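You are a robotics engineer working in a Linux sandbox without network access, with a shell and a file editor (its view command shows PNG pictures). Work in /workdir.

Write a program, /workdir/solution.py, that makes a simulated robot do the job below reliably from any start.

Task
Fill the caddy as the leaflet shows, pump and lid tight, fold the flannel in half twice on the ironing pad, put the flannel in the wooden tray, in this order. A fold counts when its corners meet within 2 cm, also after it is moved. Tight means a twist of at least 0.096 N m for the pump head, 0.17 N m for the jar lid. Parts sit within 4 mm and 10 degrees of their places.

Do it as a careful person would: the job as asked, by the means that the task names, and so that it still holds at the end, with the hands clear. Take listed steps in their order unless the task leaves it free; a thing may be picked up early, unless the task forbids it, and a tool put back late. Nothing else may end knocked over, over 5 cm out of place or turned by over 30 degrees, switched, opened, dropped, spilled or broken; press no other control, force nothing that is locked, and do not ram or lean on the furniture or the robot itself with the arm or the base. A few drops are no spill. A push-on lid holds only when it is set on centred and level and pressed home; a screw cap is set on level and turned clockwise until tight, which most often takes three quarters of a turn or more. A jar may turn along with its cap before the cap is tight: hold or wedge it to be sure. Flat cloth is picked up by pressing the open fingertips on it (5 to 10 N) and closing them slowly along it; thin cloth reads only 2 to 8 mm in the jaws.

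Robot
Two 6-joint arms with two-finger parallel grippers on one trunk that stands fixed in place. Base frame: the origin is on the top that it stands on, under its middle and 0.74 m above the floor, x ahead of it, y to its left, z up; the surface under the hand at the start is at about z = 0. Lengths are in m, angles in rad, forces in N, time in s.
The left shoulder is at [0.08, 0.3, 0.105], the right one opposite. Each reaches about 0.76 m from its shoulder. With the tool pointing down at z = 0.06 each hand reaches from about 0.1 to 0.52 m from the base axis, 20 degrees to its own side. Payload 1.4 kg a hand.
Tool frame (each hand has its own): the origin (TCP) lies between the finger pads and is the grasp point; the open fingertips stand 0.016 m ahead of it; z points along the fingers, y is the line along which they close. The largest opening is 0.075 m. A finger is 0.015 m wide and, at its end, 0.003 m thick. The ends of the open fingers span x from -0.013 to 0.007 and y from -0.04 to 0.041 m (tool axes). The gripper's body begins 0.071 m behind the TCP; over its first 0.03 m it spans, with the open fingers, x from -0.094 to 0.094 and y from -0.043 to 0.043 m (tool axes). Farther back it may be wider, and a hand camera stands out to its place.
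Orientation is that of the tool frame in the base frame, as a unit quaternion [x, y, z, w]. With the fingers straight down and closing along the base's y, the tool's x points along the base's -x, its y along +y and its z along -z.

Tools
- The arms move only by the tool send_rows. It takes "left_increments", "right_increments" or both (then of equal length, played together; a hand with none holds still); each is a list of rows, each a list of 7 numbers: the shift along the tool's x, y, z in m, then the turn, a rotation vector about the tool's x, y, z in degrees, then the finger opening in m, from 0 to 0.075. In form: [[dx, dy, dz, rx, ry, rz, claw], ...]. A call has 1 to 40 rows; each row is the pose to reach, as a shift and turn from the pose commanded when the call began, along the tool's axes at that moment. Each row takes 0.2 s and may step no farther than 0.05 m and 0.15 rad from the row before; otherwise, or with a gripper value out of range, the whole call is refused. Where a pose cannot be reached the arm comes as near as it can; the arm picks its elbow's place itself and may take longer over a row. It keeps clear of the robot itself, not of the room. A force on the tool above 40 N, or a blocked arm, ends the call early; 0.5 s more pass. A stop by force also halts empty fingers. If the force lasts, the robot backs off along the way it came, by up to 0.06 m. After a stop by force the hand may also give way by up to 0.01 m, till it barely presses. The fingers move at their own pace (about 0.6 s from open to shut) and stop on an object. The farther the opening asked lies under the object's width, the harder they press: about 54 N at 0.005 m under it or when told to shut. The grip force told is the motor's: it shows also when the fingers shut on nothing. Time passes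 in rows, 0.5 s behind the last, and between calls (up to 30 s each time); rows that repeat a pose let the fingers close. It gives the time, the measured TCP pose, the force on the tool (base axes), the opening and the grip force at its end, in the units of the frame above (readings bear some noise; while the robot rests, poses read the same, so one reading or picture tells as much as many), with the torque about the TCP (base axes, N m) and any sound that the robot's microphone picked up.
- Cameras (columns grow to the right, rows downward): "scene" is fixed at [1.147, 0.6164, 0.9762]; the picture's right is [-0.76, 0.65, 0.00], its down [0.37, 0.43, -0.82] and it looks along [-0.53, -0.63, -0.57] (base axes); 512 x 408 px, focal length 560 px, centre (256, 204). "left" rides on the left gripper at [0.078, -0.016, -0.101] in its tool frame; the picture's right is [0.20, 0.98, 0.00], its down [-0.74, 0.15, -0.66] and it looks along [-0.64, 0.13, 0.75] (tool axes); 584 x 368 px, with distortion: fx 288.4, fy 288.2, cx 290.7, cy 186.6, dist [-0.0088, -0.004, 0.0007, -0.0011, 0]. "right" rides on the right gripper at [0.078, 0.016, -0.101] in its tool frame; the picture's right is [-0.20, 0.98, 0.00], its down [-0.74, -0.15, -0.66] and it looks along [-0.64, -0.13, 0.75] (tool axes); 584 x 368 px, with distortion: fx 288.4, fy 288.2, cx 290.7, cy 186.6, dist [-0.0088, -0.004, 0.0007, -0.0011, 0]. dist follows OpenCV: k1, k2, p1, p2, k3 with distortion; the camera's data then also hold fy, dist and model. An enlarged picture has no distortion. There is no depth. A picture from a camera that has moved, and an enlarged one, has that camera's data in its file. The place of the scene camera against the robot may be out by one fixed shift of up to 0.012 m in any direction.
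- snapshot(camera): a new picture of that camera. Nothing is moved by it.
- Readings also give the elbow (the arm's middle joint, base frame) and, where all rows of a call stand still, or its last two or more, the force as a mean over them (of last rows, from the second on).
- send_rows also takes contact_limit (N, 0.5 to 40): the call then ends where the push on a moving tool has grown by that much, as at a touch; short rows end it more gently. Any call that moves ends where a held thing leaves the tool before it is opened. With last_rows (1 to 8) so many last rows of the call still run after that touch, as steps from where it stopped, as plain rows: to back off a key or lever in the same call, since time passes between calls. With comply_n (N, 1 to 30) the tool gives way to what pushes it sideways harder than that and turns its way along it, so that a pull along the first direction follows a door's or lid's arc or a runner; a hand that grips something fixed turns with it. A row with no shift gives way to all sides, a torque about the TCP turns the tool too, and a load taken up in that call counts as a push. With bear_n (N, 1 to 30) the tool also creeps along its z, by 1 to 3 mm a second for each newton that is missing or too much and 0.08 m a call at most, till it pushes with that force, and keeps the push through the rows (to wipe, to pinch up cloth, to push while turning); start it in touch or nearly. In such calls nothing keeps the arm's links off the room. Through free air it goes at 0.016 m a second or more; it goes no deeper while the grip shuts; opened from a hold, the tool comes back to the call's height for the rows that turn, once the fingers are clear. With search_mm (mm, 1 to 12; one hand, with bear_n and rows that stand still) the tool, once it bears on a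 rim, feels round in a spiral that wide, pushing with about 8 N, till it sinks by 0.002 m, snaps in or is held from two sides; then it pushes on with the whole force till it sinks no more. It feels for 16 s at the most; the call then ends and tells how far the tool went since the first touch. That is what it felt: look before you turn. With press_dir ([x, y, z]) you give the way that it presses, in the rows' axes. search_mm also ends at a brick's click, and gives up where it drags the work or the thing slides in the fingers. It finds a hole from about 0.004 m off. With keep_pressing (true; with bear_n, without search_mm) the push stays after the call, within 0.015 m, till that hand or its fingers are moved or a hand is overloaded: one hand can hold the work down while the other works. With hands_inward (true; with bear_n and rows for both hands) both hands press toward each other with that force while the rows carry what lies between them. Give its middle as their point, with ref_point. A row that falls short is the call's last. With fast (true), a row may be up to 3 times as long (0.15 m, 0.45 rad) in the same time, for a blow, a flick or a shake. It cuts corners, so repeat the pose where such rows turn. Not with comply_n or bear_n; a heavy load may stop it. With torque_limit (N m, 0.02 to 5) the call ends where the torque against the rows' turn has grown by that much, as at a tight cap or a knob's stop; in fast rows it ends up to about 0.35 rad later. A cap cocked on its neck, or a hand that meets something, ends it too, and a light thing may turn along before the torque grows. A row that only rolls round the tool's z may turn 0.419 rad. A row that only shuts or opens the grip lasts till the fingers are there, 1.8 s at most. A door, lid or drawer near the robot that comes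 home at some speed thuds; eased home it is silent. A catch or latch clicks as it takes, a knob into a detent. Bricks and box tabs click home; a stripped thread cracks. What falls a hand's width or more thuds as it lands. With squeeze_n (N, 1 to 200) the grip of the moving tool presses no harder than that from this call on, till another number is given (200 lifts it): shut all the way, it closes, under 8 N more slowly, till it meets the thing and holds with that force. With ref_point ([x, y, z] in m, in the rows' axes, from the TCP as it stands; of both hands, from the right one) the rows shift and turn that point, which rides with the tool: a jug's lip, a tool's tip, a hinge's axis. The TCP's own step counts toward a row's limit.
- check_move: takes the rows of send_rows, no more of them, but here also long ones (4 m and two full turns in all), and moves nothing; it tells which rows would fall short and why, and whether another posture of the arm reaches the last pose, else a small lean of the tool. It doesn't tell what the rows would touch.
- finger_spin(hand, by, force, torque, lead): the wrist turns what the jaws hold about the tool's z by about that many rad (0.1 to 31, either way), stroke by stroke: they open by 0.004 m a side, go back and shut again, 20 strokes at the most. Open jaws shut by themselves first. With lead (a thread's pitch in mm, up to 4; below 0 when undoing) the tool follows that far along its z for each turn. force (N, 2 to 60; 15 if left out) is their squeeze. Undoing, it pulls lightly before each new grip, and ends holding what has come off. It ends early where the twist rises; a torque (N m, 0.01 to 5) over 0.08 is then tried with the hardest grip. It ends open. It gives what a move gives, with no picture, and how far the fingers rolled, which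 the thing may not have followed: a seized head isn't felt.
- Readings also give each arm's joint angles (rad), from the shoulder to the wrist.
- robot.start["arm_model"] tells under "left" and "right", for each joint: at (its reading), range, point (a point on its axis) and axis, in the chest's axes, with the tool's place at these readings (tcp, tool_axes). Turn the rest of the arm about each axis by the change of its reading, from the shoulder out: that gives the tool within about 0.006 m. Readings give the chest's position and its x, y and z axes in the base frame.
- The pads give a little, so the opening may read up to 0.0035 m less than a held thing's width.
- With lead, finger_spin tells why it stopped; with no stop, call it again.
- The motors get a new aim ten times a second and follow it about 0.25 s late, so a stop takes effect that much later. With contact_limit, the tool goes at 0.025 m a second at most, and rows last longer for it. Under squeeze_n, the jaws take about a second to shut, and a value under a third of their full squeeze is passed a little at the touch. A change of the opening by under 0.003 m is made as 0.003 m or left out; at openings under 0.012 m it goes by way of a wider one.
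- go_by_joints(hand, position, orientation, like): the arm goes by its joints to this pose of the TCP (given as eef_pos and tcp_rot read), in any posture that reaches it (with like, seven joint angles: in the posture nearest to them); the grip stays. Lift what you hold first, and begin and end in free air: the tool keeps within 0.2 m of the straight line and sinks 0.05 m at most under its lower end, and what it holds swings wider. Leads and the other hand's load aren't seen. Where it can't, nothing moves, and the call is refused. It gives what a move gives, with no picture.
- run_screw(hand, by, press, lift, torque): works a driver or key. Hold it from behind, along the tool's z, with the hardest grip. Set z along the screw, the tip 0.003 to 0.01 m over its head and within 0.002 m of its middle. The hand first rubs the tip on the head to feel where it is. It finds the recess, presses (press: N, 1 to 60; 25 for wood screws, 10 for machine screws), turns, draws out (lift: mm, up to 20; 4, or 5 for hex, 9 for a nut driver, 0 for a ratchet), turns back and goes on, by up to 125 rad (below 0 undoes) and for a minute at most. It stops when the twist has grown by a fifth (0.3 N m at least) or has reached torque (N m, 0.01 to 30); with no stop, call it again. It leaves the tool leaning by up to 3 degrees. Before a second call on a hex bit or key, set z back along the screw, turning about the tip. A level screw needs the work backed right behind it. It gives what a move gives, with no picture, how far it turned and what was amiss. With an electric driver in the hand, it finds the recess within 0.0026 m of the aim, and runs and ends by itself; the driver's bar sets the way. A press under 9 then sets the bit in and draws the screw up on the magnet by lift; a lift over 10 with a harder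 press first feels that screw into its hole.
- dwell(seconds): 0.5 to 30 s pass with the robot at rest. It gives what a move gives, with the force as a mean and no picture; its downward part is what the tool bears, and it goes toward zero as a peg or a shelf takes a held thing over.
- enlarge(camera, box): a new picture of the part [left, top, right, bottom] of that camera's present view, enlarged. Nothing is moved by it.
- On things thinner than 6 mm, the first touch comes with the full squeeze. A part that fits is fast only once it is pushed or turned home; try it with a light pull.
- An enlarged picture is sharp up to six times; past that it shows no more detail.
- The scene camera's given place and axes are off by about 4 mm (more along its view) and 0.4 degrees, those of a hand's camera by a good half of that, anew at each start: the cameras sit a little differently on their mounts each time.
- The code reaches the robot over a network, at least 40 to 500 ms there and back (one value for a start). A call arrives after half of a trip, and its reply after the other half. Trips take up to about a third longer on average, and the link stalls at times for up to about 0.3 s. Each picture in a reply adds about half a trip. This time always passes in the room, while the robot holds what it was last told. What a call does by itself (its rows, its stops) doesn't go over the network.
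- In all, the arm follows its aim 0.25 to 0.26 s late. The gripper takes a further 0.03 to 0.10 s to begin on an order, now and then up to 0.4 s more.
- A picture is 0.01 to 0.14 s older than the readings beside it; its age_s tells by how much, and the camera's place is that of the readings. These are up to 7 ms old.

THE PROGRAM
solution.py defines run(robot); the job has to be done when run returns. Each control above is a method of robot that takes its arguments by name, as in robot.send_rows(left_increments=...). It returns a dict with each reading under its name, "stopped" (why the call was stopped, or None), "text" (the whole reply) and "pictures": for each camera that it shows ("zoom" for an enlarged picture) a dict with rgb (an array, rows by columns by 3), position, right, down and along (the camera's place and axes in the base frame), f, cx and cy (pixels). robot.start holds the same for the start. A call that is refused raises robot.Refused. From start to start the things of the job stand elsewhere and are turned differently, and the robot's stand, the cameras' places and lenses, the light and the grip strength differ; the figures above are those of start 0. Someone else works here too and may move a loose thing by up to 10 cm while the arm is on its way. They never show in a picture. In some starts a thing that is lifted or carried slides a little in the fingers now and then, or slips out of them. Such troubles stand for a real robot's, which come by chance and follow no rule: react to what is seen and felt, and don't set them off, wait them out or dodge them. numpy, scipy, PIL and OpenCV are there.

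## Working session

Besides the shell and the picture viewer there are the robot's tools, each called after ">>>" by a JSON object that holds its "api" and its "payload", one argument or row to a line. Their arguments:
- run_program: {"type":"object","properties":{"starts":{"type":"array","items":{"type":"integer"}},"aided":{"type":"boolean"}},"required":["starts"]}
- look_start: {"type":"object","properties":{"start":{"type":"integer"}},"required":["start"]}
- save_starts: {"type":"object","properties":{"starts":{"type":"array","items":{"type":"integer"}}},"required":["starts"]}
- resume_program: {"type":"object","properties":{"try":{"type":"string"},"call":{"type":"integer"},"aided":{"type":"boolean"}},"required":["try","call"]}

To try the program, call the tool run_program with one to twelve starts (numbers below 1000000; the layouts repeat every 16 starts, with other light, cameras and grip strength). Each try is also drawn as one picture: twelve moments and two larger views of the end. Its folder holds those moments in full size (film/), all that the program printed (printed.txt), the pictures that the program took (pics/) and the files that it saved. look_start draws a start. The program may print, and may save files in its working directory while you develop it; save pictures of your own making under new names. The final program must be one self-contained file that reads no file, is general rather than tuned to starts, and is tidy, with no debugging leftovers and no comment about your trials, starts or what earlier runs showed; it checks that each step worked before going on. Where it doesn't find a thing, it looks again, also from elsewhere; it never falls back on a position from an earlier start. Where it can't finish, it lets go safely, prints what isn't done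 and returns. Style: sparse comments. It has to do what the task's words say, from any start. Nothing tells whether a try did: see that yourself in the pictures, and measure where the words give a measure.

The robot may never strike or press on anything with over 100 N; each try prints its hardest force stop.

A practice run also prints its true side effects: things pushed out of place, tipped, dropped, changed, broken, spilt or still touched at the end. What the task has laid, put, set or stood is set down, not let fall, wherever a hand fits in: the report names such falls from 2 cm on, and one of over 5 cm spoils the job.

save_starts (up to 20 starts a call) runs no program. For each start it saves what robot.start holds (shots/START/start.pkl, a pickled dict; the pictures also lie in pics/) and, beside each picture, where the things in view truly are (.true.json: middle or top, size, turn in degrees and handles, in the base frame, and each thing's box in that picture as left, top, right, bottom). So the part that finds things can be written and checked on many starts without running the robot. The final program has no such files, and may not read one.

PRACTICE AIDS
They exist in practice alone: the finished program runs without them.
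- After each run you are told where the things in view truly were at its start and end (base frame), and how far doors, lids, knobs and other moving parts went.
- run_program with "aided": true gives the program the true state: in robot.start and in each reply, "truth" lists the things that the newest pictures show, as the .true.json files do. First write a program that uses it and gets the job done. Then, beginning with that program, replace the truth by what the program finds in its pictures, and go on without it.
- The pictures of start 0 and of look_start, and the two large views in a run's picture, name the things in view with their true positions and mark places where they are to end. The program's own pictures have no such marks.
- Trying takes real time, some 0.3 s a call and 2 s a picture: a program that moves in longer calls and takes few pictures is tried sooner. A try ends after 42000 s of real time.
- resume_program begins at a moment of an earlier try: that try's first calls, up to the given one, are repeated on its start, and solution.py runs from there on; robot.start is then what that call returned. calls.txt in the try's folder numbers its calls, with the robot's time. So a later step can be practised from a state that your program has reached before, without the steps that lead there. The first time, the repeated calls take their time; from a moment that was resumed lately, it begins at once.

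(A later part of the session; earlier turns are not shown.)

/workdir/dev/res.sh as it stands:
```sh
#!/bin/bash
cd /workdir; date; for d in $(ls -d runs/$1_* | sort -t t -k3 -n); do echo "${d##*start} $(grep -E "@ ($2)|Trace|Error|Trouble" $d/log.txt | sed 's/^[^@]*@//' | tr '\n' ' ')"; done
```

>>> {"api": "run_program", "payload": {
  "starts": [0,1,2,3,4,5,6,7,8,9,10,11],
  "aided": true
}}

```text
start 0: the program ran to its end; ended at 130 s after 67 calls; force stops 0; side effects: none; picture: runs/019_start0/film.png
truly, at the start (base frame, m): dispenser bottle middle [0.331, -0.718, 0.049], turned 115.0 degrees; hand cream jar middle [0.336, -0.536, 0.021], turned 95.0 degrees; tealight holder middle [0.423, -0.653, 0.017], turned 89.0 degrees; red tealight middle [0.422, -0.572, 0.008], turned 62.0 degrees; amber glass shade middle [0.423, -0.491, 0.028], turned 89.0 degrees; soap dish middle [0.496, -0.669, 0.008], turned -173.0 degrees; slatted soap rest middle [0.335, -0.472, 0.008], turned 90.0 degrees; honey soap middle [0.495, -0.511, 0.011], turned 171.0 degrees; pump head middle [0.351, -0.62, 0.051], turned 95.0 degrees; jar lid middle [0.415, -0.771, 0.007], turned 91.0 degrees; flannel middle [0.324, -0.249, 0.025], its own corners [[0.48, -0.384, 0.026], [0.459, -0.103, 0.027], [0.176, -0.119, 0.025], [0.197, -0.4, 0.025]], 100% lying open; ironing pad top [0.325, -0.25, 0.022], turned 92.0 degrees; wooden tray top [0.231, 0.061, 0.005], turned 82.0 degrees; bamboo caddy middle [0.23, -0.615, 0.009], turned 90.0 degrees; caddy leaflet middle [0.059, -0.654, 0.133], turned 90.0 degrees; pump block middle [0.344, -0.621, 0.027], turned 95.0 degrees
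truly, at the end (base frame, m): dispenser bottle middle [0.331, -0.718, 0.049], turned 115.0 degrees; hand cream jar middle [0.336, -0.536, 0.021], turned 95.0 degrees; tealight holder middle [0.423, -0.653, 0.017], turned 89.0 degrees; red tealight middle [0.422, -0.572, 0.008], turned 62.0 degrees; amber glass shade middle [0.423, -0.491, 0.028], turned 89.0 degrees; soap dish middle [0.496, -0.669, 0.008], turned -173.0 degrees; slatted soap rest middle [0.335, -0.472, 0.008], turned 90.0 degrees; honey soap middle [0.495, -0.511, 0.011], turned 171.0 degrees; pump head middle [0.351, -0.62, 0.051], turned 95.0 degrees; jar lid middle [0.415, -0.771, 0.007], turned 91.0 degrees; flannel middle [0.404, -0.32, 0.038], its own corners [[0.472, -0.37, 0.026], [0.453, -0.339, 0.077], [0.468, -0.353, 0.061], [0.49, -0.351, 0.03]], 25% lying open; ironing pad top [0.325, -0.25, 0.022], turned 92.0 degrees; wooden tray top [0.231, 0.061, 0.005], turned 82.0 degrees; ironing pad middle [0.325, -0.25, 0.011], turned 92.0 degrees; wooden tray middle [0.231, 0.061, 0.015], turned 82.0 degrees; pump block middle [0.344, -0.621, 0.027], turned 95.0 degrees

start 1: the program ran to its end; ended at 122 s after 66 calls; force stops 0; side effects: none; picture: runs/019_start1/film.png
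truly, at the start (base frame, m): dispenser bottle middle [0.283, -0.778, 0.049], turned 113.0 degrees; hand cream jar middle [0.275, -0.604, 0.021], turned 82.0 degrees; tealight holder middle [0.37, -0.695, 0.017], turned 90.0 degrees; red tealight middle [0.434, -0.636, 0.008], turned 73.0 degrees; amber glass shade middle [0.367, -0.556, 0.028], turned 75.0 degrees; soap dish middle [0.455, -0.785, 0.008], turned 179.0 degrees; slatted soap rest middle [0.285, -0.522, 0.008], turned 90.0 degrees; honey soap middle [0.448, -0.557, 0.011], turned -158.0 degrees; pump head middle [0.301, -0.697, 0.051], turned 98.0 degrees; jar lid middle [0.382, -0.774, 0.007], turned 91.0 degrees; flannel middle [0.297, -0.3, 0.025], its own corners [[0.462, -0.425, 0.026], [0.424, -0.146, 0.027], [0.142, -0.18, 0.025], [0.181, -0.459, 0.025]], 100% lying open; ironing pad top [0.299, -0.301, 0.022], turned 95.0 degrees; wooden tray top [0.23, 0.028, 0.005], turned 89.0 degrees; bamboo caddy middle [0.18, -0.665, 0.009], turned 90.0 degrees; caddy leaflet middle [-0.06, -0.607, 0.133], turned 81.0 degrees; pump block middle [0.295, -0.698, 0.027], turned 98.0 degrees
truly, at the end (base frame, m): dispenser bottle middle [0.283, -0.778, 0.049], turned 113.0 degrees; hand cream jar middle [0.275, -0.604, 0.021], turned 82.0 degrees; tealight holder middle [0.37, -0.695, 0.017], turned 90.0 degrees; red tealight middle [0.434, -0.636, 0.008], turned 73.0 degrees; amber glass shade middle [0.367, -0.556, 0.028], turned 75.0 degrees; soap dish middle [0.455, -0.785, 0.008], turned 179.0 degrees; slatted soap rest middle [0.285, -0.522, 0.008], turned 90.0 degrees; honey soap middle [0.448, -0.557, 0.011], turned -158.0 degrees; pump head middle [0.301, -0.697, 0.051], turned 98.0 degrees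; jar lid middle [0.382, -0.774, 0.007], turned 91.0 degrees; flannel middle [0.355, -0.369, 0.039], its own corners [[0.444, -0.426, 0.026], [0.436, -0.415, 0.036], [0.318, -0.455, 0.034], [0.341, -0.448, 0.028]], 27% lying open; ironing pad top [0.299, -0.301, 0.022], turned 96.0 degrees; ironing pad middle [0.299, -0.301, 0.011], turned 96.0 degrees; wooden tray middle [0.23, 0.028, 0.015], turned 89.0 degrees; pump block middle [0.295, -0.698, 0.027], turned 98.0 degrees; bamboo caddy middle [0.18, -0.665, 0.009], turned 90.0 degrees

start 2: the program ran to its end; ended at 133 s after 67 calls; force stops 0; side effects: none; picture: runs/019_start2/film.png
truly, at the start (base frame, m): dispenser bottle middle [0.325, -0.729, 0.049], turned 102.0 degrees; hand cream jar middle [0.349, -0.558, 0.021], turned 85.0 degrees; tealight holder middle [0.42, -0.645, 0.017], turned 90.0 degrees; red tealight middle [0.42, -0.585, 0.008], turned 90.0 degrees; amber glass shade middle [0.433, -0.519, 0.028], turned 72.0 degrees; soap dish middle [0.504, -0.678, 0.008], turned 171.0 degrees; slatted soap rest middle [0.344, -0.487, 0.008], turned 85.0 degrees; honey soap middle [0.51, -0.549, 0.011], turned -178.0 degrees; pump head middle [0.345, -0.637, 0.051], turned 105.0 degrees; jar lid middle [0.416, -0.758, 0.007], turned 69.0 degrees; flannel middle [0.319, -0.263, 0.025], its own corners [[0.473, -0.4, 0.026], [0.458, -0.119, 0.027], [0.174, -0.13, 0.025], [0.19, -0.411, 0.025]], 100% lying open; ironing pad top [0.321, -0.264, 0.022], turned 91.0 degrees; wooden tray top [0.23, 0.053, 0.005], turned 79.0 degrees; bamboo caddy middle [0.23, -0.615, 0.009], turned 90.0 degrees; pump block middle [0.339, -0.638, 0.027], turned 105.0 degrees; caddy leaflet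 middle [-0.012, -0.643, 0.133], turned 91.0 degrees
truly, at the end (base frame, m): dispenser bottle middle [0.325, -0.729, 0.049], turned 102.0 degrees; hand cream jar middle [0.349, -0.558, 0.021], turned 85.0 degrees; tealight holder middle [0.42, -0.645, 0.017], turned 90.0 degrees; red tealight middle [0.42, -0.585, 0.008], turned 90.0 degrees; amber glass shade middle [0.433, -0.519, 0.028], turned 72.0 degrees; soap dish middle [0.504, -0.678, 0.008], turned 171.0 degrees; slatted soap rest middle [0.344, -0.487, 0.008], turned 85.0 degrees; honey soap middle [0.51, -0.549, 0.011], turned -178.0 degrees; pump head middle [0.345, -0.637, 0.051], turned 105.0 degrees; jar lid middle [0.416, -0.758, 0.007], turned 69.0 degrees; flannel middle [0.39, -0.338, 0.04], its own corners [[0.453, -0.407, 0.025], [0.452, -0.386, 0.072], [0.421, -0.417, 0.044], [0.424, -0.405, 0.038]], 25% lying open; ironing pad top [0.321, -0.264, 0.022], turned 91.0 degrees; wooden tray top [0.23, 0.053, 0.005], turned 79.0 degrees; ironing pad middle [0.321, -0.264, 0.011], turned 91.0 degrees; wooden tray middle [0.23, 0.053, 0.015], turned 79.0 degrees; pump block middle [0.339, -0.638, 0.027], turned 105.0 degrees

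start 3: the program ran to its end; ended at 120 s after 67 calls; force stops 0; side effects: none; picture: runs/019_start3/film.png
truly, at the start (base frame, m): dispenser bottle middle [0.351, -0.719, 0.049], turned 86.0 degrees; hand cream jar middle [0.326, -0.539, 0.021], turned 94.0 degrees; tealight holder middle [0.42, -0.645, 0.017], turned 90.0 degrees; red tealight middle [0.42, -0.585, 0.008], turned 90.0 degrees; amber glass shade middle [0.429, -0.517, 0.028], turned 86.0 degrees; soap dish middle [0.497, -0.669, 0.008], turned 178.0 degrees; slatted soap rest middle [0.345, -0.467, 0.008], turned 88.0 degrees; honey soap middle [0.505, -0.552, 0.011], turned 168.0 degrees; pump head middle [0.342, -0.618, 0.051], turned 81.0 degrees; jar lid middle [0.448, -0.753, 0.007], turned 89.0 degrees; flannel middle [0.293, -0.262, 0.025], its own corners [[0.444, -0.402, 0.026], [0.434, -0.121, 0.027], [0.15, -0.127, 0.025], [0.16, -0.408, 0.025]], 100% lying open; ironing pad top [0.294, -0.263, 0.022], turned 90.0 degrees; wooden tray top [0.255, 0.064, 0.005], turned 81.0 degrees; bamboo caddy middle [0.23, -0.615, 0.009], turned 90.0 degrees; pump block middle [0.336, -0.617, 0.027], turned 81.0 degrees; caddy leaflet middle [-0.015, -0.64, 0.133], turned 81.0 degrees
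truly, at the end (base frame, m): dispenser bottle middle [0.351, -0.719, 0.049], turned 86.0 degrees; hand cream jar middle [0.326, -0.539, 0.021], turned 94.0 degrees; tealight holder middle [0.42, -0.645, 0.017], turned 90.0 degrees; red tealight middle [0.42, -0.585, 0.008], turned 90.0 degrees; amber glass shade middle [0.429, -0.517, 0.028], turned 86.0 degrees; soap dish middle [0.497, -0.669, 0.008], turned 178.0 degrees; slatted soap rest middle [0.345, -0.467, 0.008], turned 88.0 degrees; honey soap middle [0.505, -0.552, 0.011], turned 168.0 degrees; pump head middle [0.342, -0.618, 0.051], turned 81.0 degrees; jar lid middle [0.448, -0.753, 0.007], turned 89.0 degrees; flannel middle [0.363, -0.35, 0.037], its own corners [[0.419, -0.409, 0.026], [0.42, -0.413, 0.032], [0.449, -0.39, 0.03], [0.442, -0.379, 0.03]], 27% lying open; ironing pad top [0.294, -0.263, 0.022], turned 90.0 degrees; wooden tray top [0.255, 0.064, 0.005], turned 81.0 degrees; ironing pad middle [0.294, -0.263, 0.011], turned 90.0 degrees; wooden tray middle [0.255, 0.064, 0.015], turned 81.0 degrees; pump block middle [0.336, -0.617, 0.027], turned 81.0 degrees

start 4: the program ran to its end; ended at 131 s after 66 calls; force stops 0; side effects: none; picture: runs/019_start4/film.png
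truly, at the start (base frame, m): dispenser bottle middle [0.33, -0.739, 0.049], turned 98.0 degrees; hand cream jar middle [0.321, -0.55, 0.021], turned 84.0 degrees; tealight holder middle [0.414, -0.646, 0.017], turned 94.0 degrees; red tealight middle [0.411, -0.562, 0.008], turned 96.0 degrees; amber glass shade middle [0.42, -0.48, 0.028], turned 79.0 degrees; soap dish middle [0.501, -0.695, 0.008], turned 161.0 degrees; slatted soap rest middle [0.335, -0.472, 0.008], turned 90.0 degrees; honey soap middle [0.505, -0.492, 0.011], turned -162.0 degrees; pump head middle [0.339, -0.631, 0.051], turned 87.0 degrees; jar lid middle [0.413, -0.769, 0.007], turned 82.0 degrees; flannel middle [0.31, -0.254, 0.025], its own corners [[0.457, -0.399, 0.026], [0.455, -0.118, 0.027], [0.172, -0.114, 0.025], [0.173, -0.396, 0.025]], 100% lying open; ironing pad top [0.311, -0.255, 0.022], turned 88.0 degrees; wooden tray top [0.363, 0.072, 0.005], turned 78.0 degrees; bamboo caddy middle [0.23, -0.615, 0.009], turned 90.0 degrees; caddy leaflet middle [0.022, -0.671, 0.133], turned 99.0 degrees; pump block middle [0.333, -0.63, 0.027], turned 87.0 degrees
truly, at the end (base frame, m): dispenser bottle middle [0.33, -0.739, 0.049], turned 98.0 degrees; hand cream jar middle [0.321, -0.55, 0.021], turned 84.0 degrees; tealight holder middle [0.414, -0.646, 0.017], turned 94.0 degrees; red tealight middle [0.411, -0.562, 0.008], turned 96.0 degrees; amber glass shade middle [0.42, -0.48, 0.028], turned 79.0 degrees; soap dish middle [0.501, -0.695, 0.008], turned 161.0 degrees; slatted soap rest middle [0.335, -0.472, 0.008], turned 90.0 degrees; honey soap middle [0.505, -0.492, 0.011], turned -162.0 degrees; pump head middle [0.339, -0.631, 0.051], turned 87.0 degrees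; jar lid middle [0.413, -0.769, 0.007], turned 82.0 degrees; flannel middle [0.393, -0.315, 0.034], its own corners [[0.455, -0.397, 0.025], [0.449, -0.355, 0.048], [0.455, -0.373, 0.039], [0.466, -0.397, 0.029]], 31% lying open; ironing pad top [0.311, -0.255, 0.022], turned 88.0 degrees; wooden tray top [0.363, 0.072, 0.005], turned 78.0 degrees; ironing pad middle [0.311, -0.255, 0.011], turned 88.0 degrees; wooden tray middle [0.363, 0.072, 0.015], turned 78.0 degrees; pump block middle [0.333, -0.63, 0.027], turned 87.0 degrees

start 5: the program ran to its end; ended at 123 s after 67 calls; force stops 0; side effects: none; picture: runs/019_start5/film.png
truly, at the start (base frame, m): dispenser bottle middle [0.344, -0.704, 0.049], turned 110.0 degrees; hand cream jar middle [0.33, -0.542, 0.021], turned 86.0 degrees; tealight holder middle [0.422, -0.648, 0.017], turned 89.0 degrees; red tealight middle [0.437, -0.567, 0.008], turned 52.0 degrees; amber glass shade middle [0.429, -0.47, 0.028], turned 73.0 degrees; soap dish middle [0.502, -0.695, 0.008], turned -170.0 degrees; slatted soap rest middle [0.338, -0.457, 0.008], turned 84.0 degrees; honey soap middle [0.513, -0.497, 0.011], turned 167.0 degrees; pump head middle [0.348, -0.619, 0.051], turned 93.0 degrees; jar lid middle [0.423, -0.746, 0.007], turned 97.0 degrees; flannel middle [0.309, -0.246, 0.025], its own corners [[0.465, -0.381, 0.026], [0.446, -0.101, 0.027], [0.162, -0.115, 0.025], [0.181, -0.396, 0.025]], 100% lying open; ironing pad top [0.31, -0.247, 0.022], turned 91.0 degrees; wooden tray top [0.295, 0.084, 0.005], turned 77.0 degrees; bamboo caddy middle [0.23, -0.615, 0.009], turned 90.0 degrees; pump block middle [0.342, -0.619, 0.027], turned 93.0 degrees; caddy leaflet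 middle [0.002, -0.656, 0.133], turned 100.0 degrees
truly, at the end (base frame, m): dispenser bottle middle [0.344, -0.704, 0.049], turned 110.0 degrees; hand cream jar middle [0.33, -0.542, 0.021], turned 86.0 degrees; tealight holder middle [0.422, -0.648, 0.017], turned 89.0 degrees; red tealight middle [0.437, -0.567, 0.008], turned 52.0 degrees; amber glass shade middle [0.429, -0.47, 0.028], turned 73.0 degrees; soap dish middle [0.502, -0.695, 0.008], turned -170.0 degrees; slatted soap rest middle [0.338, -0.457, 0.008], turned 84.0 degrees; honey soap middle [0.513, -0.497, 0.011], turned 167.0 degrees; pump head middle [0.348, -0.619, 0.051], turned 93.0 degrees; jar lid middle [0.423, -0.746, 0.007], turned 97.0 degrees; flannel middle [0.388, -0.326, 0.041], its own corners [[0.463, -0.382, 0.025], [0.452, -0.381, 0.031], [0.379, -0.409, 0.05], [0.388, -0.379, 0.034]], 23% lying open; ironing pad top [0.31, -0.247, 0.022], turned 91.0 degrees; ironing pad middle [0.31, -0.247, 0.011], turned 91.0 degrees; wooden tray middle [0.295, 0.084, 0.015], turned 77.0 degrees; pump block middle [0.342, -0.619, 0.027], turned 93.0 degrees; bamboo caddy middle [0.23, -0.615, 0.009], turned 90.0 degrees

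start 6: the program ran to its end; ended at 114 s after 68 calls; force stops 0; side effects: none; picture: runs/019_start6/film.png
truly, at the start (base frame, m): dispenser bottle middle [0.325, -0.703, 0.049], turned 98.0 degrees; hand cream jar middle [0.335, -0.545, 0.021], turned 90.0 degrees; tealight holder middle [0.416, -0.648, 0.017], turned 94.0 degrees; red tealight middle [0.46, -0.57, 0.008], turned 87.0 degrees; amber glass shade middle [0.431, -0.503, 0.028], turned 94.0 degrees; soap dish middle [0.505, -0.705, 0.008], turned -176.0 degrees; slatted soap rest middle [0.351, -0.48, 0.008], turned 89.0 degrees; honey soap middle [0.505, -0.487, 0.011], turned -163.0 degrees; pump head middle [0.327, -0.621, 0.051], turned 89.0 degrees; jar lid middle [0.415, -0.758, 0.007], turned 102.0 degrees; flannel middle [0.305, -0.259, 0.025], its own corners [[0.457, -0.4, 0.026], [0.447, -0.119, 0.027], [0.163, -0.124, 0.025], [0.173, -0.405, 0.025]], 100% lying open; ironing pad top [0.307, -0.261, 0.022], turned 90.0 degrees; wooden tray top [0.304, 0.09, 0.005], turned 118.0 degrees; bamboo caddy middle [0.23, -0.615, 0.009], turned 90.0 degrees; pump block middle [0.321, -0.621, 0.027], turned 89.0 degrees; caddy leaflet middle [0.065, -0.688, 0.133], turned 89.0 degrees
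truly, at the end (base frame, m): dispenser bottle middle [0.325, -0.703, 0.049], turned 98.0 degrees; hand cream jar middle [0.335, -0.545, 0.021], turned 90.0 degrees; tealight holder middle [0.416, -0.648, 0.017], turned 94.0 degrees; red tealight middle [0.46, -0.57, 0.008], turned 87.0 degrees; amber glass shade middle [0.431, -0.503, 0.028], turned 94.0 degrees; soap dish middle [0.505, -0.705, 0.008], turned -176.0 degrees; slatted soap rest middle [0.351, -0.48, 0.008], turned 89.0 degrees; honey soap middle [0.505, -0.487, 0.011], turned -163.0 degrees; pump head middle [0.327, -0.621, 0.051], turned 89.0 degrees; jar lid middle [0.415, -0.758, 0.007], turned 102.0 degrees; flannel middle [0.385, -0.344, 0.035], its own corners [[0.444, -0.401, 0.026], [0.443, -0.402, 0.046], [0.45, -0.429, 0.024], [0.465, -0.391, 0.028]], 32% lying open; ironing pad top [0.307, -0.261, 0.022], turned 90.0 degrees; wooden tray top [0.304, 0.09, 0.005], turned 118.0 degrees; ironing pad middle [0.307, -0.261, 0.011], turned 90.0 degrees; wooden tray middle [0.304, 0.09, 0.015], turned 118.0 degrees; pump block middle [0.321, -0.621, 0.027], turned 89.0 degrees

start 7: the program ran to its end; ended at 121 s after 68 calls; force stops 0; side effects: none; picture: runs/019_start7/film.png
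truly, at the start (base frame, m): dispenser bottle middle [0.333, -0.716, 0.049], turned 86.0 degrees; hand cream jar middle [0.352, -0.552, 0.021], turned 91.0 degrees; tealight holder middle [0.409, -0.647, 0.017], turned 85.0 degrees; red tealight middle [0.414, -0.581, 0.008], turned 95.0 degrees; amber glass shade middle [0.431, -0.51, 0.028], turned 100.0 degrees; soap dish middle [0.496, -0.726, 0.008], turned 179.0 degrees; slatted soap rest middle [0.351, -0.488, 0.008], turned 92.0 degrees; honey soap middle [0.514, -0.53, 0.011], turned 173.0 degrees; pump head middle [0.327, -0.627, 0.051], turned 90.0 degrees; jar lid middle [0.41, -0.717, 0.007], turned 90.0 degrees; flannel middle [0.294, -0.261, 0.025], its own corners [[0.449, -0.398, 0.026], [0.432, -0.117, 0.027], [0.149, -0.129, 0.025], [0.165, -0.41, 0.025]], 100% lying open; ironing pad top [0.295, -0.262, 0.022], turned 91.0 degrees; wooden tray top [0.348, 0.072, 0.005], turned 123.0 degrees; bamboo caddy middle [0.23, -0.615, 0.009], turned 90.0 degrees; pump block middle [0.321, -0.627, 0.027], turned 90.0 degrees; caddy leaflet middle [0.011, -0.652, 0.133], turned 90.0 degrees
truly, at the end (base frame, m): dispenser bottle middle [0.333, -0.716, 0.049], turned 86.0 degrees; hand cream jar middle [0.352, -0.552, 0.021], turned 91.0 degrees; tealight holder middle [0.409, -0.647, 0.017], turned 85.0 degrees; red tealight middle [0.414, -0.581, 0.008], turned 95.0 degrees; amber glass shade middle [0.431, -0.51, 0.028], turned 100.0 degrees; soap dish middle [0.496, -0.726, 0.008], turned 179.0 degrees; slatted soap rest middle [0.351, -0.488, 0.008], turned 92.0 degrees; honey soap middle [0.514, -0.53, 0.011], turned 173.0 degrees; pump head middle [0.327, -0.627, 0.051], turned 90.0 degrees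; jar lid middle [0.41, -0.717, 0.007], turned 90.0 degrees; flannel middle [0.37, -0.336, 0.039], its own corners [[0.428, -0.393, 0.025], [0.434, -0.388, 0.049], [0.361, -0.418, 0.025], [0.416, -0.391, 0.041]], 25% lying open; ironing pad top [0.295, -0.262, 0.022], turned 91.0 degrees; wooden tray top [0.348, 0.072, 0.005], turned 123.0 degrees; ironing pad middle [0.295, -0.262, 0.011], turned 91.0 degrees; wooden tray middle [0.348, 0.072, 0.015], turned 123.0 degrees; pump block middle [0.321, -0.627, 0.027], turned 90.0 degrees

start 8: the program ran to its end; ended at 114 s after 68 calls; force stops 0; side effects: none; picture: runs/019_start8/film.png
truly, at the start (base frame, m): dispenser bottle middle [0.334, -0.735, 0.049], turned 72.0 degrees; hand cream jar middle [0.324, -0.549, 0.021], turned 89.0 degrees; tealight holder middle [0.42, -0.645, 0.017], turned 90.0 degrees; red tealight middle [0.389, -0.557, 0.008], turned 92.0 degrees; amber glass shade middle [0.503, -0.478, 0.028], turned 102.0 degrees; soap dish middle [0.5, -0.672, 0.008], turned -174.0 degrees; slatted soap rest middle [0.368, -0.467, 0.008], turned 83.0 degrees; honey soap middle [0.499, -0.572, 0.011], turned 177.0 degrees; pump head middle [0.338, -0.639, 0.051], turned 97.0 degrees; jar lid middle [0.447, -0.761, 0.007], turned 76.0 degrees; flannel middle [0.331, -0.259, 0.025], its own corners [[0.482, -0.399, 0.026], [0.472, -0.118, 0.027], [0.188, -0.123, 0.025], [0.198, -0.405, 0.025]], 100% lying open; ironing pad top [0.332, -0.26, 0.022], turned 90.0 degrees; wooden tray top [0.367, 0.056, 0.005], turned 73.0 degrees; bamboo caddy middle [0.23, -0.615, 0.009], turned 90.0 degrees; caddy leaflet middle [0.011, -0.67, 0.133], turned 95.0 degrees; pump block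 middle [0.332, -0.639, 0.027], turned 97.0 degrees
truly, at the end (base frame, m): dispenser bottle middle [0.334, -0.735, 0.049], turned 72.0 degrees; hand cream jar middle [0.324, -0.549, 0.021], turned 89.0 degrees; tealight holder middle [0.42, -0.645, 0.017], turned 90.0 degrees; red tealight middle [0.389, -0.557, 0.008], turned 92.0 degrees; amber glass shade middle [0.503, -0.478, 0.028], turned 102.0 degrees; soap dish middle [0.5, -0.672, 0.008], turned -174.0 degrees; slatted soap rest middle [0.368, -0.467, 0.008], turned 83.0 degrees; honey soap middle [0.499, -0.572, 0.011], turned 177.0 degrees; pump head middle [0.338, -0.639, 0.051], turned 97.0 degrees; jar lid middle [0.447, -0.761, 0.007], turned 76.0 degrees; flannel middle [0.404, -0.34, 0.039], its own corners [[0.469, -0.402, 0.025], [0.47, -0.391, 0.053], [0.426, -0.425, 0.025], [0.457, -0.396, 0.043]], 25% lying open; ironing pad top [0.332, -0.26, 0.022], turned 90.0 degrees; wooden tray top [0.367, 0.056, 0.005], turned 73.0 degrees; ironing pad middle [0.332, -0.26, 0.011], turned 90.0 degrees; wooden tray middle [0.367, 0.056, 0.015], turned 73.0 degrees; pump block middle [0.332, -0.639, 0.027], turned 97.0 degrees

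start 9: the program ran to its end; ended at 108 s after 67 calls; force stops 0; side effects: none; picture: runs/019_start9/film.png
truly, at the start (base frame, m): dispenser bottle middle [0.281, -0.802, 0.049], turned 83.0 degrees; hand cream jar middle [0.271, -0.609, 0.021], turned 88.0 degrees; tealight holder middle [0.365, -0.698, 0.017], turned 89.0 degrees; red tealight middle [0.369, -0.622, 0.008], turned 78.0 degrees; amber glass shade middle [0.383, -0.537, 0.028], turned 81.0 degrees; soap dish middle [0.45, -0.766, 0.008], turned 173.0 degrees; slatted soap rest middle [0.281, -0.537, 0.008], turned 84.0 degrees; honey soap middle [0.441, -0.649, 0.011], turned 157.0 degrees; pump head middle [0.292, -0.682, 0.051], turned 92.0 degrees; jar lid middle [0.369, -0.805, 0.007], turned 70.0 degrees; flannel middle [0.312, -0.304, 0.025], its own corners [[0.474, -0.432, 0.026], [0.442, -0.153, 0.027], [0.159, -0.181, 0.025], [0.191, -0.46, 0.025]], 100% lying open; ironing pad top [0.313, -0.305, 0.022], turned 94.0 degrees; wooden tray top [0.19, 0.039, 0.005], turned 94.0 degrees; bamboo caddy middle [0.18, -0.665, 0.009], turned 90.0 degrees; caddy leaflet middle [-0.083, -0.624, 0.133], turned 91.0 degrees; pump block middle [0.285, -0.682, 0.027], turned 92.0 degrees
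truly, at the end (base frame, m): dispenser bottle middle [0.281, -0.802, 0.049], turned 83.0 degrees; hand cream jar middle [0.271, -0.609, 0.021], turned 88.0 degrees; tealight holder middle [0.365, -0.698, 0.017], turned 89.0 degrees; red tealight middle [0.369, -0.622, 0.008], turned 78.0 degrees; amber glass shade middle [0.383, -0.537, 0.028], turned 81.0 degrees; soap dish middle [0.45, -0.766, 0.008], turned 173.0 degrees; slatted soap rest middle [0.281, -0.537, 0.008], turned 84.0 degrees; honey soap middle [0.441, -0.649, 0.011], turned 157.0 degrees; pump head middle [0.292, -0.682, 0.051], turned 92.0 degrees; jar lid middle [0.369, -0.805, 0.007], turned 70.0 degrees; flannel middle [0.386, -0.374, 0.037], its own corners [[0.466, -0.43, 0.026], [0.471, -0.415, 0.038], [0.454, -0.447, 0.032], [0.46, -0.393, 0.03]], 28% lying open; ironing pad top [0.313, -0.305, 0.022], turned 94.0 degrees; ironing pad middle [0.313, -0.305, 0.011], turned 94.0 degrees; wooden tray middle [0.19, 0.039, 0.015], turned 94.0 degrees; pump block middle [0.285, -0.682, 0.027], turned 92.0 degrees; bamboo caddy middle [0.18, -0.665, 0.009], turned 90.0 degrees

start 10: the program ran to its end; ended at 109 s after 67 calls; force stops 0; side effects: none; picture: runs/019_start10/film.png
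truly, at the start (base frame, m): dispenser bottle middle [0.279, -0.804, 0.049], turned 103.0 degrees; hand cream jar middle [0.3, -0.628, 0.021], turned 100.0 degrees; tealight holder middle [0.37, -0.695, 0.017], turned 90.0 degrees; red tealight middle [0.432, -0.601, 0.008], turned 97.0 degrees; amber glass shade middle [0.373, -0.519, 0.028], turned 116.0 degrees; soap dish middle [0.449, -0.786, 0.008], turned -176.0 degrees; slatted soap rest middle [0.285, -0.504, 0.008], turned 93.0 degrees; honey soap middle [0.456, -0.527, 0.011], turned -179.0 degrees; pump head middle [0.29, -0.717, 0.051], turned 106.0 degrees; jar lid middle [0.376, -0.803, 0.007], turned 87.0 degrees; flannel middle [0.322, -0.287, 0.025], its own corners [[0.473, -0.428, 0.026], [0.463, -0.147, 0.027], [0.179, -0.151, 0.025], [0.189, -0.433, 0.025]], 100% lying open; ironing pad top [0.323, -0.288, 0.022], turned 90.0 degrees; wooden tray top [0.339, 0.036, 0.005], turned 94.0 degrees; bamboo caddy middle [0.18, -0.665, 0.009], turned 90.0 degrees; caddy leaflet middle [-0.031, -0.724, 0.133], turned 90.0 degrees; pump block middle [0.284, -0.718, 0.027], turned 106.0 degrees
truly, at the end (base frame, m): dispenser bottle middle [0.279, -0.804, 0.049], turned 103.0 degrees; hand cream jar middle [0.3, -0.628, 0.021], turned 100.0 degrees; tealight holder middle [0.37, -0.695, 0.017], turned 90.0 degrees; red tealight middle [0.432, -0.601, 0.008], turned 97.0 degrees; amber glass shade middle [0.373, -0.519, 0.028], turned 116.0 degrees; soap dish middle [0.449, -0.786, 0.008], turned -176.0 degrees; slatted soap rest middle [0.285, -0.504, 0.008], turned 93.0 degrees; honey soap middle [0.456, -0.527, 0.011], turned -179.0 degrees; pump head middle [0.29, -0.717, 0.051], turned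 106.0 degrees; jar lid middle [0.376, -0.803, 0.007], turned 87.0 degrees; flannel middle [0.39, -0.362, 0.037], its own corners [[0.471, -0.424, 0.025], [0.455, -0.425, 0.04], [0.421, -0.438, 0.026], [0.475, -0.411, 0.029]], 29% lying open; ironing pad top [0.323, -0.288, 0.022], turned 90.0 degrees; wooden tray top [0.339, 0.036, 0.005], turned 94.0 degrees; ironing pad middle [0.323, -0.288, 0.011], turned 90.0 degrees; wooden tray middle [0.339, 0.036, 0.015], turned 94.0 degrees; pump block middle [0.284, -0.718, 0.027], turned 106.0 degrees

start 11: the program ran to its end; ended at 115 s after 68 calls; force stops 0; side effects: none; picture: runs/019_start11/film.png
truly, at the start (base frame, m): dispenser bottle middle [0.325, -0.72, 0.049], turned 103.0 degrees; hand cream jar middle [0.332, -0.559, 0.021], turned 92.0 degrees; tealight holder middle [0.42, -0.645, 0.017], turned 90.0 degrees; red tealight middle [0.42, -0.585, 0.008], turned 90.0 degrees; amber glass shade middle [0.428, -0.519, 0.028], turned 86.0 degrees; soap dish middle [0.499, -0.674, 0.008], turned 168.0 degrees; slatted soap rest middle [0.342, -0.484, 0.008], turned 73.0 degrees; honey soap middle [0.509, -0.532, 0.011], turned 176.0 degrees; pump head middle [0.33, -0.64, 0.051], turned 94.0 degrees; jar lid middle [0.413, -0.727, 0.007], turned 91.0 degrees; flannel middle [0.331, -0.239, 0.025], its own corners [[0.479, -0.384, 0.026], [0.476, -0.102, 0.027], [0.192, -0.101, 0.025], [0.195, -0.382, 0.025]], 100% lying open; ironing pad top [0.332, -0.241, 0.022], turned 88.0 degrees; wooden tray top [0.266, 0.085, 0.005], turned 79.0 degrees; bamboo caddy middle [0.23, -0.615, 0.009], turned 90.0 degrees; caddy leaflet middle [0.048, -0.641, 0.133], turned 92.0 degrees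; pump block middle [0.324, -0.641, 0.027], turned 94.0 degrees
truly, at the end (base frame, m): dispenser bottle middle [0.325, -0.72, 0.049], turned 103.0 degrees; hand cream jar middle [0.332, -0.559, 0.021], turned 92.0 degrees; tealight holder middle [0.42, -0.645, 0.017], turned 90.0 degrees; red tealight middle [0.42, -0.585, 0.008], turned 90.0 degrees; amber glass shade middle [0.428, -0.519, 0.028], turned 86.0 degrees; soap dish middle [0.499, -0.674, 0.008], turned 168.0 degrees; slatted soap rest middle [0.342, -0.484, 0.008], turned 73.0 degrees; honey soap middle [0.509, -0.532, 0.011], turned 176.0 degrees; pump head middle [0.33, -0.64, 0.051], turned 94.0 degrees; jar lid middle [0.413, -0.727, 0.007], turned 91.0 degrees; flannel middle [0.412, -0.319, 0.04], its own corners [[0.48, -0.379, 0.026], [0.472, -0.369, 0.034], [0.414, -0.406, 0.025], [0.422, -0.341, 0.033]], 23% lying open; ironing pad top [0.332, -0.241, 0.022], turned 88.0 degrees; wooden tray top [0.266, 0.085, 0.005], turned 79.0 degrees; ironing pad middle [0.332, -0.241, 0.011], turned 88.0 degrees; wooden tray middle [0.266, 0.085, 0.015], turned 79.0 degrees; pump block middle [0.324, -0.641, 0.027], turned 94.0 degrees
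```

```bash
cd /workdir; dev/res.sh 019 'FOLD|NUDGE|STOP|tips|held|right|left|tip '; cat dev/g2.py; python dev/g2.py 019 .8 0,1,2,3,4,5 0,1,3,7,8 2>&1 | tail -3
```

```text
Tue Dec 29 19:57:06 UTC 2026
0  right at [0,0,2] drift [-13,8,0] w 4.3  left at [0,1,6] drift [3,-4,0] w 4.3  held [28,45] 32  tips [[1,-1,0],[3,-10,8]] [4,4]  FOLD1 [[20,17,9],[3,7,8]]  NUDGE f2 z30 [1,1] top [4,2] under [3,0] now [[21,19,10],[3,7,9]]  NUDGE f2 z29 [0,-3] top [-1,-2] under [0,0] now [[20,17,8],[3,7,9]]  NUDGE f2 z30 [-2,1] top [-2,0] under [0,0] now [[20,17,8],[1,7,11]]  right at [1,1,-4] drift [3,-19,0] w 13.3  held [54,-53]  tip [1,-1,5] 10  FOLD2 [[21,16,4],[-1,17,35],[-14,34,51]] 39 
1  right at [0,0,-1] drift [-8,13,0] w 4.0  left at [0,2,11] drift [0,-8,-1] w 4.0  held [30,42] 35  tips [[-73,-10,84],[-47,-11,57]] [4,4]  FOLD1 [[-117,-2,10],[-135,-16,8]]  NUDGE f2 z33 [2,1] top [8,-2] under [0,0] now [[-109,-4,8],[-135,-16,8]]  NUDGE f2 z33 [-1,-3] top [0,-2] under [0,0] now [[-109,-6,8],[-136,-17,6]]  NUDGE f2 z33 [-3,1] top [-5,1] under [0,0] now [[-110,-6,8],[-141,-16,4]]  right at [0,0,-9] drift [4,-26,-1] w 5.1  held [56,-56]  tip [1,-1,-1] 5  FOLD2 [[-105,-4,2],[-129,-7,8],[-6,12,10]] 129 
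2  right at [1,0,1] drift [-12,8,-1] w 4.0  left at [0,-1,-1] drift [6,6,-1] w 4.0  held [29,36] 28  tips [[1,0,0],[0,-1,-3]] [4,4]  FOLD1 [[-45,12,31],[-61,-23,19]]  NUDGE f2 z32 [2,2] top [11,-5] under [2,0] now [[-36,6,24],[-61,-24,17]]  NUDGE f2 z33 [0,-3] top [1,-2] under [0,0] now [[-35,4,24],[-61,-24,17]]  NUDGE f2 z31 [-2,0] top [2,4] under [0,0] now [[-35,4,24],[-59,-20,11]]  right at [1,1,-4] drift [-1,-24,3] w 10.4  held [53,-56]  tip [4,0,4] 8  FOLD2 [[-29,3,13],[-32,-9,19],[0,21,47]] 44 
3  right at [0,0,0] drift [-12,8,0] w 4.3  left at [1,-1,-1] drift [1,-2,-3] w 4.3  held [29,40] 33  tips [[2,1,1],[1,-5,2]] [4,4]  FOLD1 [[12,25,30],[32,-31,-1]]  NUDGE f2 z34 [4,2] top [17,13] under [5,0] now [[24,37,3],[32,-31,-2]]  NUDGE f2 z33 [-1,-6] top [0,-5] under [0,-1] now [[24,33,3],[33,-31,-2]]  NUDGE f2 z30 [-2,1] top [-2,1] under [0,0] now [[24,32,3],[31,-30,-3]]  right at [1,1,-6] drift [2,-26,2] w 10.9  held [57,-53]  tip [-1,-1,4] 7  FOLD2 [[24,29,4],[31,18,4],[1,-4,6]] 40 
4  right at [0,0,1] drift [21,20,0] w 4.5  left at [0,-1,-5] drift [25,-27,-2] w 4.2  held [46,56] 50  tips [[3,1,4],[1,-3,-3]] [5,4]  FOLD1 [[-56,73,30],[3,-13,15]]  NUDGE f2 z30 [2,0] top [67,-73] under [0,-1] now [[11,1,4],[3,-13,15]]  NUDGE f2 z30 [0,-6] top [-1,-2] under [-1,-2] now [[11,1,4],[4,-12,16]]  NUDGE f2 z29 [-1,0] top [-3,2] under [-1,0] now [[11,1,4],[2,-10,12]]  right at [0,0,-6] drift [0,-29,2] w 7.8  held [62,-55]  tip [1,-1,1] 7  FOLD2 [[11,0,4],[0,24,14],[-6,42,23]] 45 
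5  right at [0,0,1] drift [18,21,0] w 4.7  left at [0,0,-1] drift [19,-21,-1] w 3.7  held [48,51] 49  tips [[0,1,1],[1,-2,-1]] [5,3]  FOLD1 [[-57,35,10],[-73,-11,10]]  NUDGE f2 z32 [2,0] top [-3,-10] under [1,0] now [[-61,25,10],[-73,-11,10]]  NUDGE f2 z34 [0,-4] top [-8,-11] under [0,0] now [[-68,14,11],[-73,-10,10]]  NUDGE f2 z32 [-3,1] top [-6,3] under [0,1] now [[-69,15,11],[-79,-8,10]]  right at [0,0,-4] drift [3,-26,2] w 13.9  held [56,-54]  tip [3,1,4] 11  FOLD2 [[-74,9,9],[-85,-20,22],[-9,1,5]] 87 
6  right at [0,-1,1] drift [-11,8,0] w 4.2  left at [0,-1,1] drift [3,1,-1] w 4.2  held [28,40] 31  tips [[2,-1,-1],[0,-4,2]] [4,4]  FOLD1 [[22,9,3],[13,5,5]]  NUDGE f5 z27 [1,0] top [3,0] under [2,0] now [[23,9,3],[13,5,5]]  NUDGE f5 z28 [0,-3] top [-1,-2] under [-1,-2] now [[23,9,3],[13,5,5]]  NUDGE f5 z27 [-2,1] top [-4,0] under [-1,0] now [[23,9,3],[10,5,6]]  right at [-1,1,-4] drift [2,-24,0] w 10.5  held [58,-55]  tip [1,0,4] 10  FOLD2 [[22,8,2],[4,-28,-2],[-1,-1,20]] 41 
7  right at [1,0,2] drift [-11,8,0] w 4.1  left at [1,-1,3] drift [1,-8,-1] w 4.8  held [28,43] 34  tips [[0,0,-1],[-1,-3,3]] [4,5]  FOLD1 [[-44,20,29],[-88,-12,10]]  NUDGE f5 z29 [1,1] top [7,-1] under [2,1] now [[-39,18,29],[-89,-12,10]]  NUDGE f5 z29 [0,-3] top [-1,0] under [0,0] now [[-40,18,29],[-89,-12,9]]  NUDGE f5 z28 [-1,1] top [-2,0] under [-1,0] now [[-40,18,29],[-90,-12,10]]  right at [0,0,-2] drift [1,-22,1] w 12.5  held [54,-54]  tip [3,-3,7] 12  FOLD2 [[-12,2,16],[-68,-23,0],[6,5,24]] 79 
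8  right at [0,0,2] drift [-12,8,0] w 4.1  left at [0,-1,3] drift [3,-2,-1] w 4.4  held [28,45] 32  tips [[1,-1,0],[2,-3,1]] [4,4]  FOLD1 [[-17,7,30],[-63,-27,38]]  NUDGE f5 z31 [2,2] top [25,6] under [7,0] now [[1,14,31],[-63,-27,38]]  NUDGE f5 z32 [-1,-3] top [-18,-5] under [0,0] now [[-17,9,31],[-63,-27,38]]  NUDGE f5 z29 [-1,0] top [-2,4] under [0,0] now [[-17,9,31],[-65,-23,26]]  right at [0,2,-3] drift [-3,-25,3] w 11.9  held [54,-59]  tip [3,-1,5] 10  FOLD2 [[-11,7,18],[-45,-19,0],[2,11,28]] 56 
9  right at [1,1,-2] drift [0,0,0] w 3.6  left at [2,0,6] drift [-2,-7,-1] w 4.2  held [29,42] 29  tips [[0,1,1],[2,-2,0]] [4,4]  FOLD1 [[-5,42,15],[-27,-6,21]]  NUDGE f5 z28 [1,0] top [5,0] under [1,0] now [[-1,41,6],[-27,-6,21]]  NUDGE f5 z27 [-1,-3] top [0,0] under [0,0] now [[-1,41,6],[-27,-6,21]]  NUDGE f5 z30 [-1,0] top [1,-2] under [0,0] now [[-1,41,6],[-26,-9,22]]  right at [0,0,-4] drift [3,-25,3] w 10.2  held [56,-57]  tip [4,0,5] 9  FOLD2 [[1,37,4],[-15,-14,6],[8,14,12]] 54 
10  right at [1,0,1] drift [20,21,0] w 4.4  left at [0,1,4] drift [22,-28,-1] w 3.8  held [49,54] 53  tips [[3,2,3],[4,-3,0]] [4,4]  FOLD1 [[4,10,4],[-24,-53,21]]  NUDGE f5 z30 [1,1] top [3,2] under [3,0] now [[4,12,4],[-24,-52,21]]  NUDGE f5 z30 [0,-3] top [0,-1] under [0,0] now [[4,11,4],[-24,-53,21]]  NUDGE f5 z30 [-1,1] top [0,6] under [0,-1] now [[4,12,4],[-24,-46,17]]  right at [0,0,-1] drift [7,-21,-1] w 6.5  held [56,-49]  tip [2,-1,2] 6  FOLD2 [[5,13,4],[-50,-9,0],[-16,0,15]] 59 
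11  right at [1,-1,0] drift [20,21,0] w 4.6  left at [-1,-1,3] drift [19,-21,-2] w 3.8  held [48,45] 48  tips [[0,0,0],[3,-2,0]] [5,4]  FOLD1 [[-59,43,8],[-74,-3,10]]  NUDGE f5 z33 [1,1] top [2,-1] under [1,0] now [[-58,42,8],[-74,-3,10]]  NUDGE f5 z32 [0,-4] top [0,-4] under [0,0] now [[-58,38,9],[-76,-3,9]]  NUDGE f5 z30 [-1,1] top [-3,-1] under [-1,0] now [[-58,38,9],[-78,-4,9]]  right at [1,1,-2] drift [2,-21,1] w 12.2  held [51,-53]  tip [5,-1,5] 11  FOLD2 [[-56,40,7],[-67,-24,-1],[-8,10,8]] 71 
import cv2,numpy as np,sys
run,sc,starts,idx=sys.argv[1],float(sys.argv[2]),eval(sys.argv[3]+','),eval(sys.argv[4]+',')
rows=[]
for s in starts:
    im=np.pad(cv2.imread('/workdir/runs/%s_start%d/shots.jpg'%(run,s)),((0,2000),(0,0),(0,0)));c=lambda k:im[k//4*286:k//4*286+286,k%4*358:k%4*358+358]
    rows.append(np.hstack([c(k) for k in idx]))
cv2.imwrite('/workdir/dev/v.png',cv2.resize(np.vstack(rows),None,fx=sc,fy=sc,interpolation=cv2.INTER_AREA))
```

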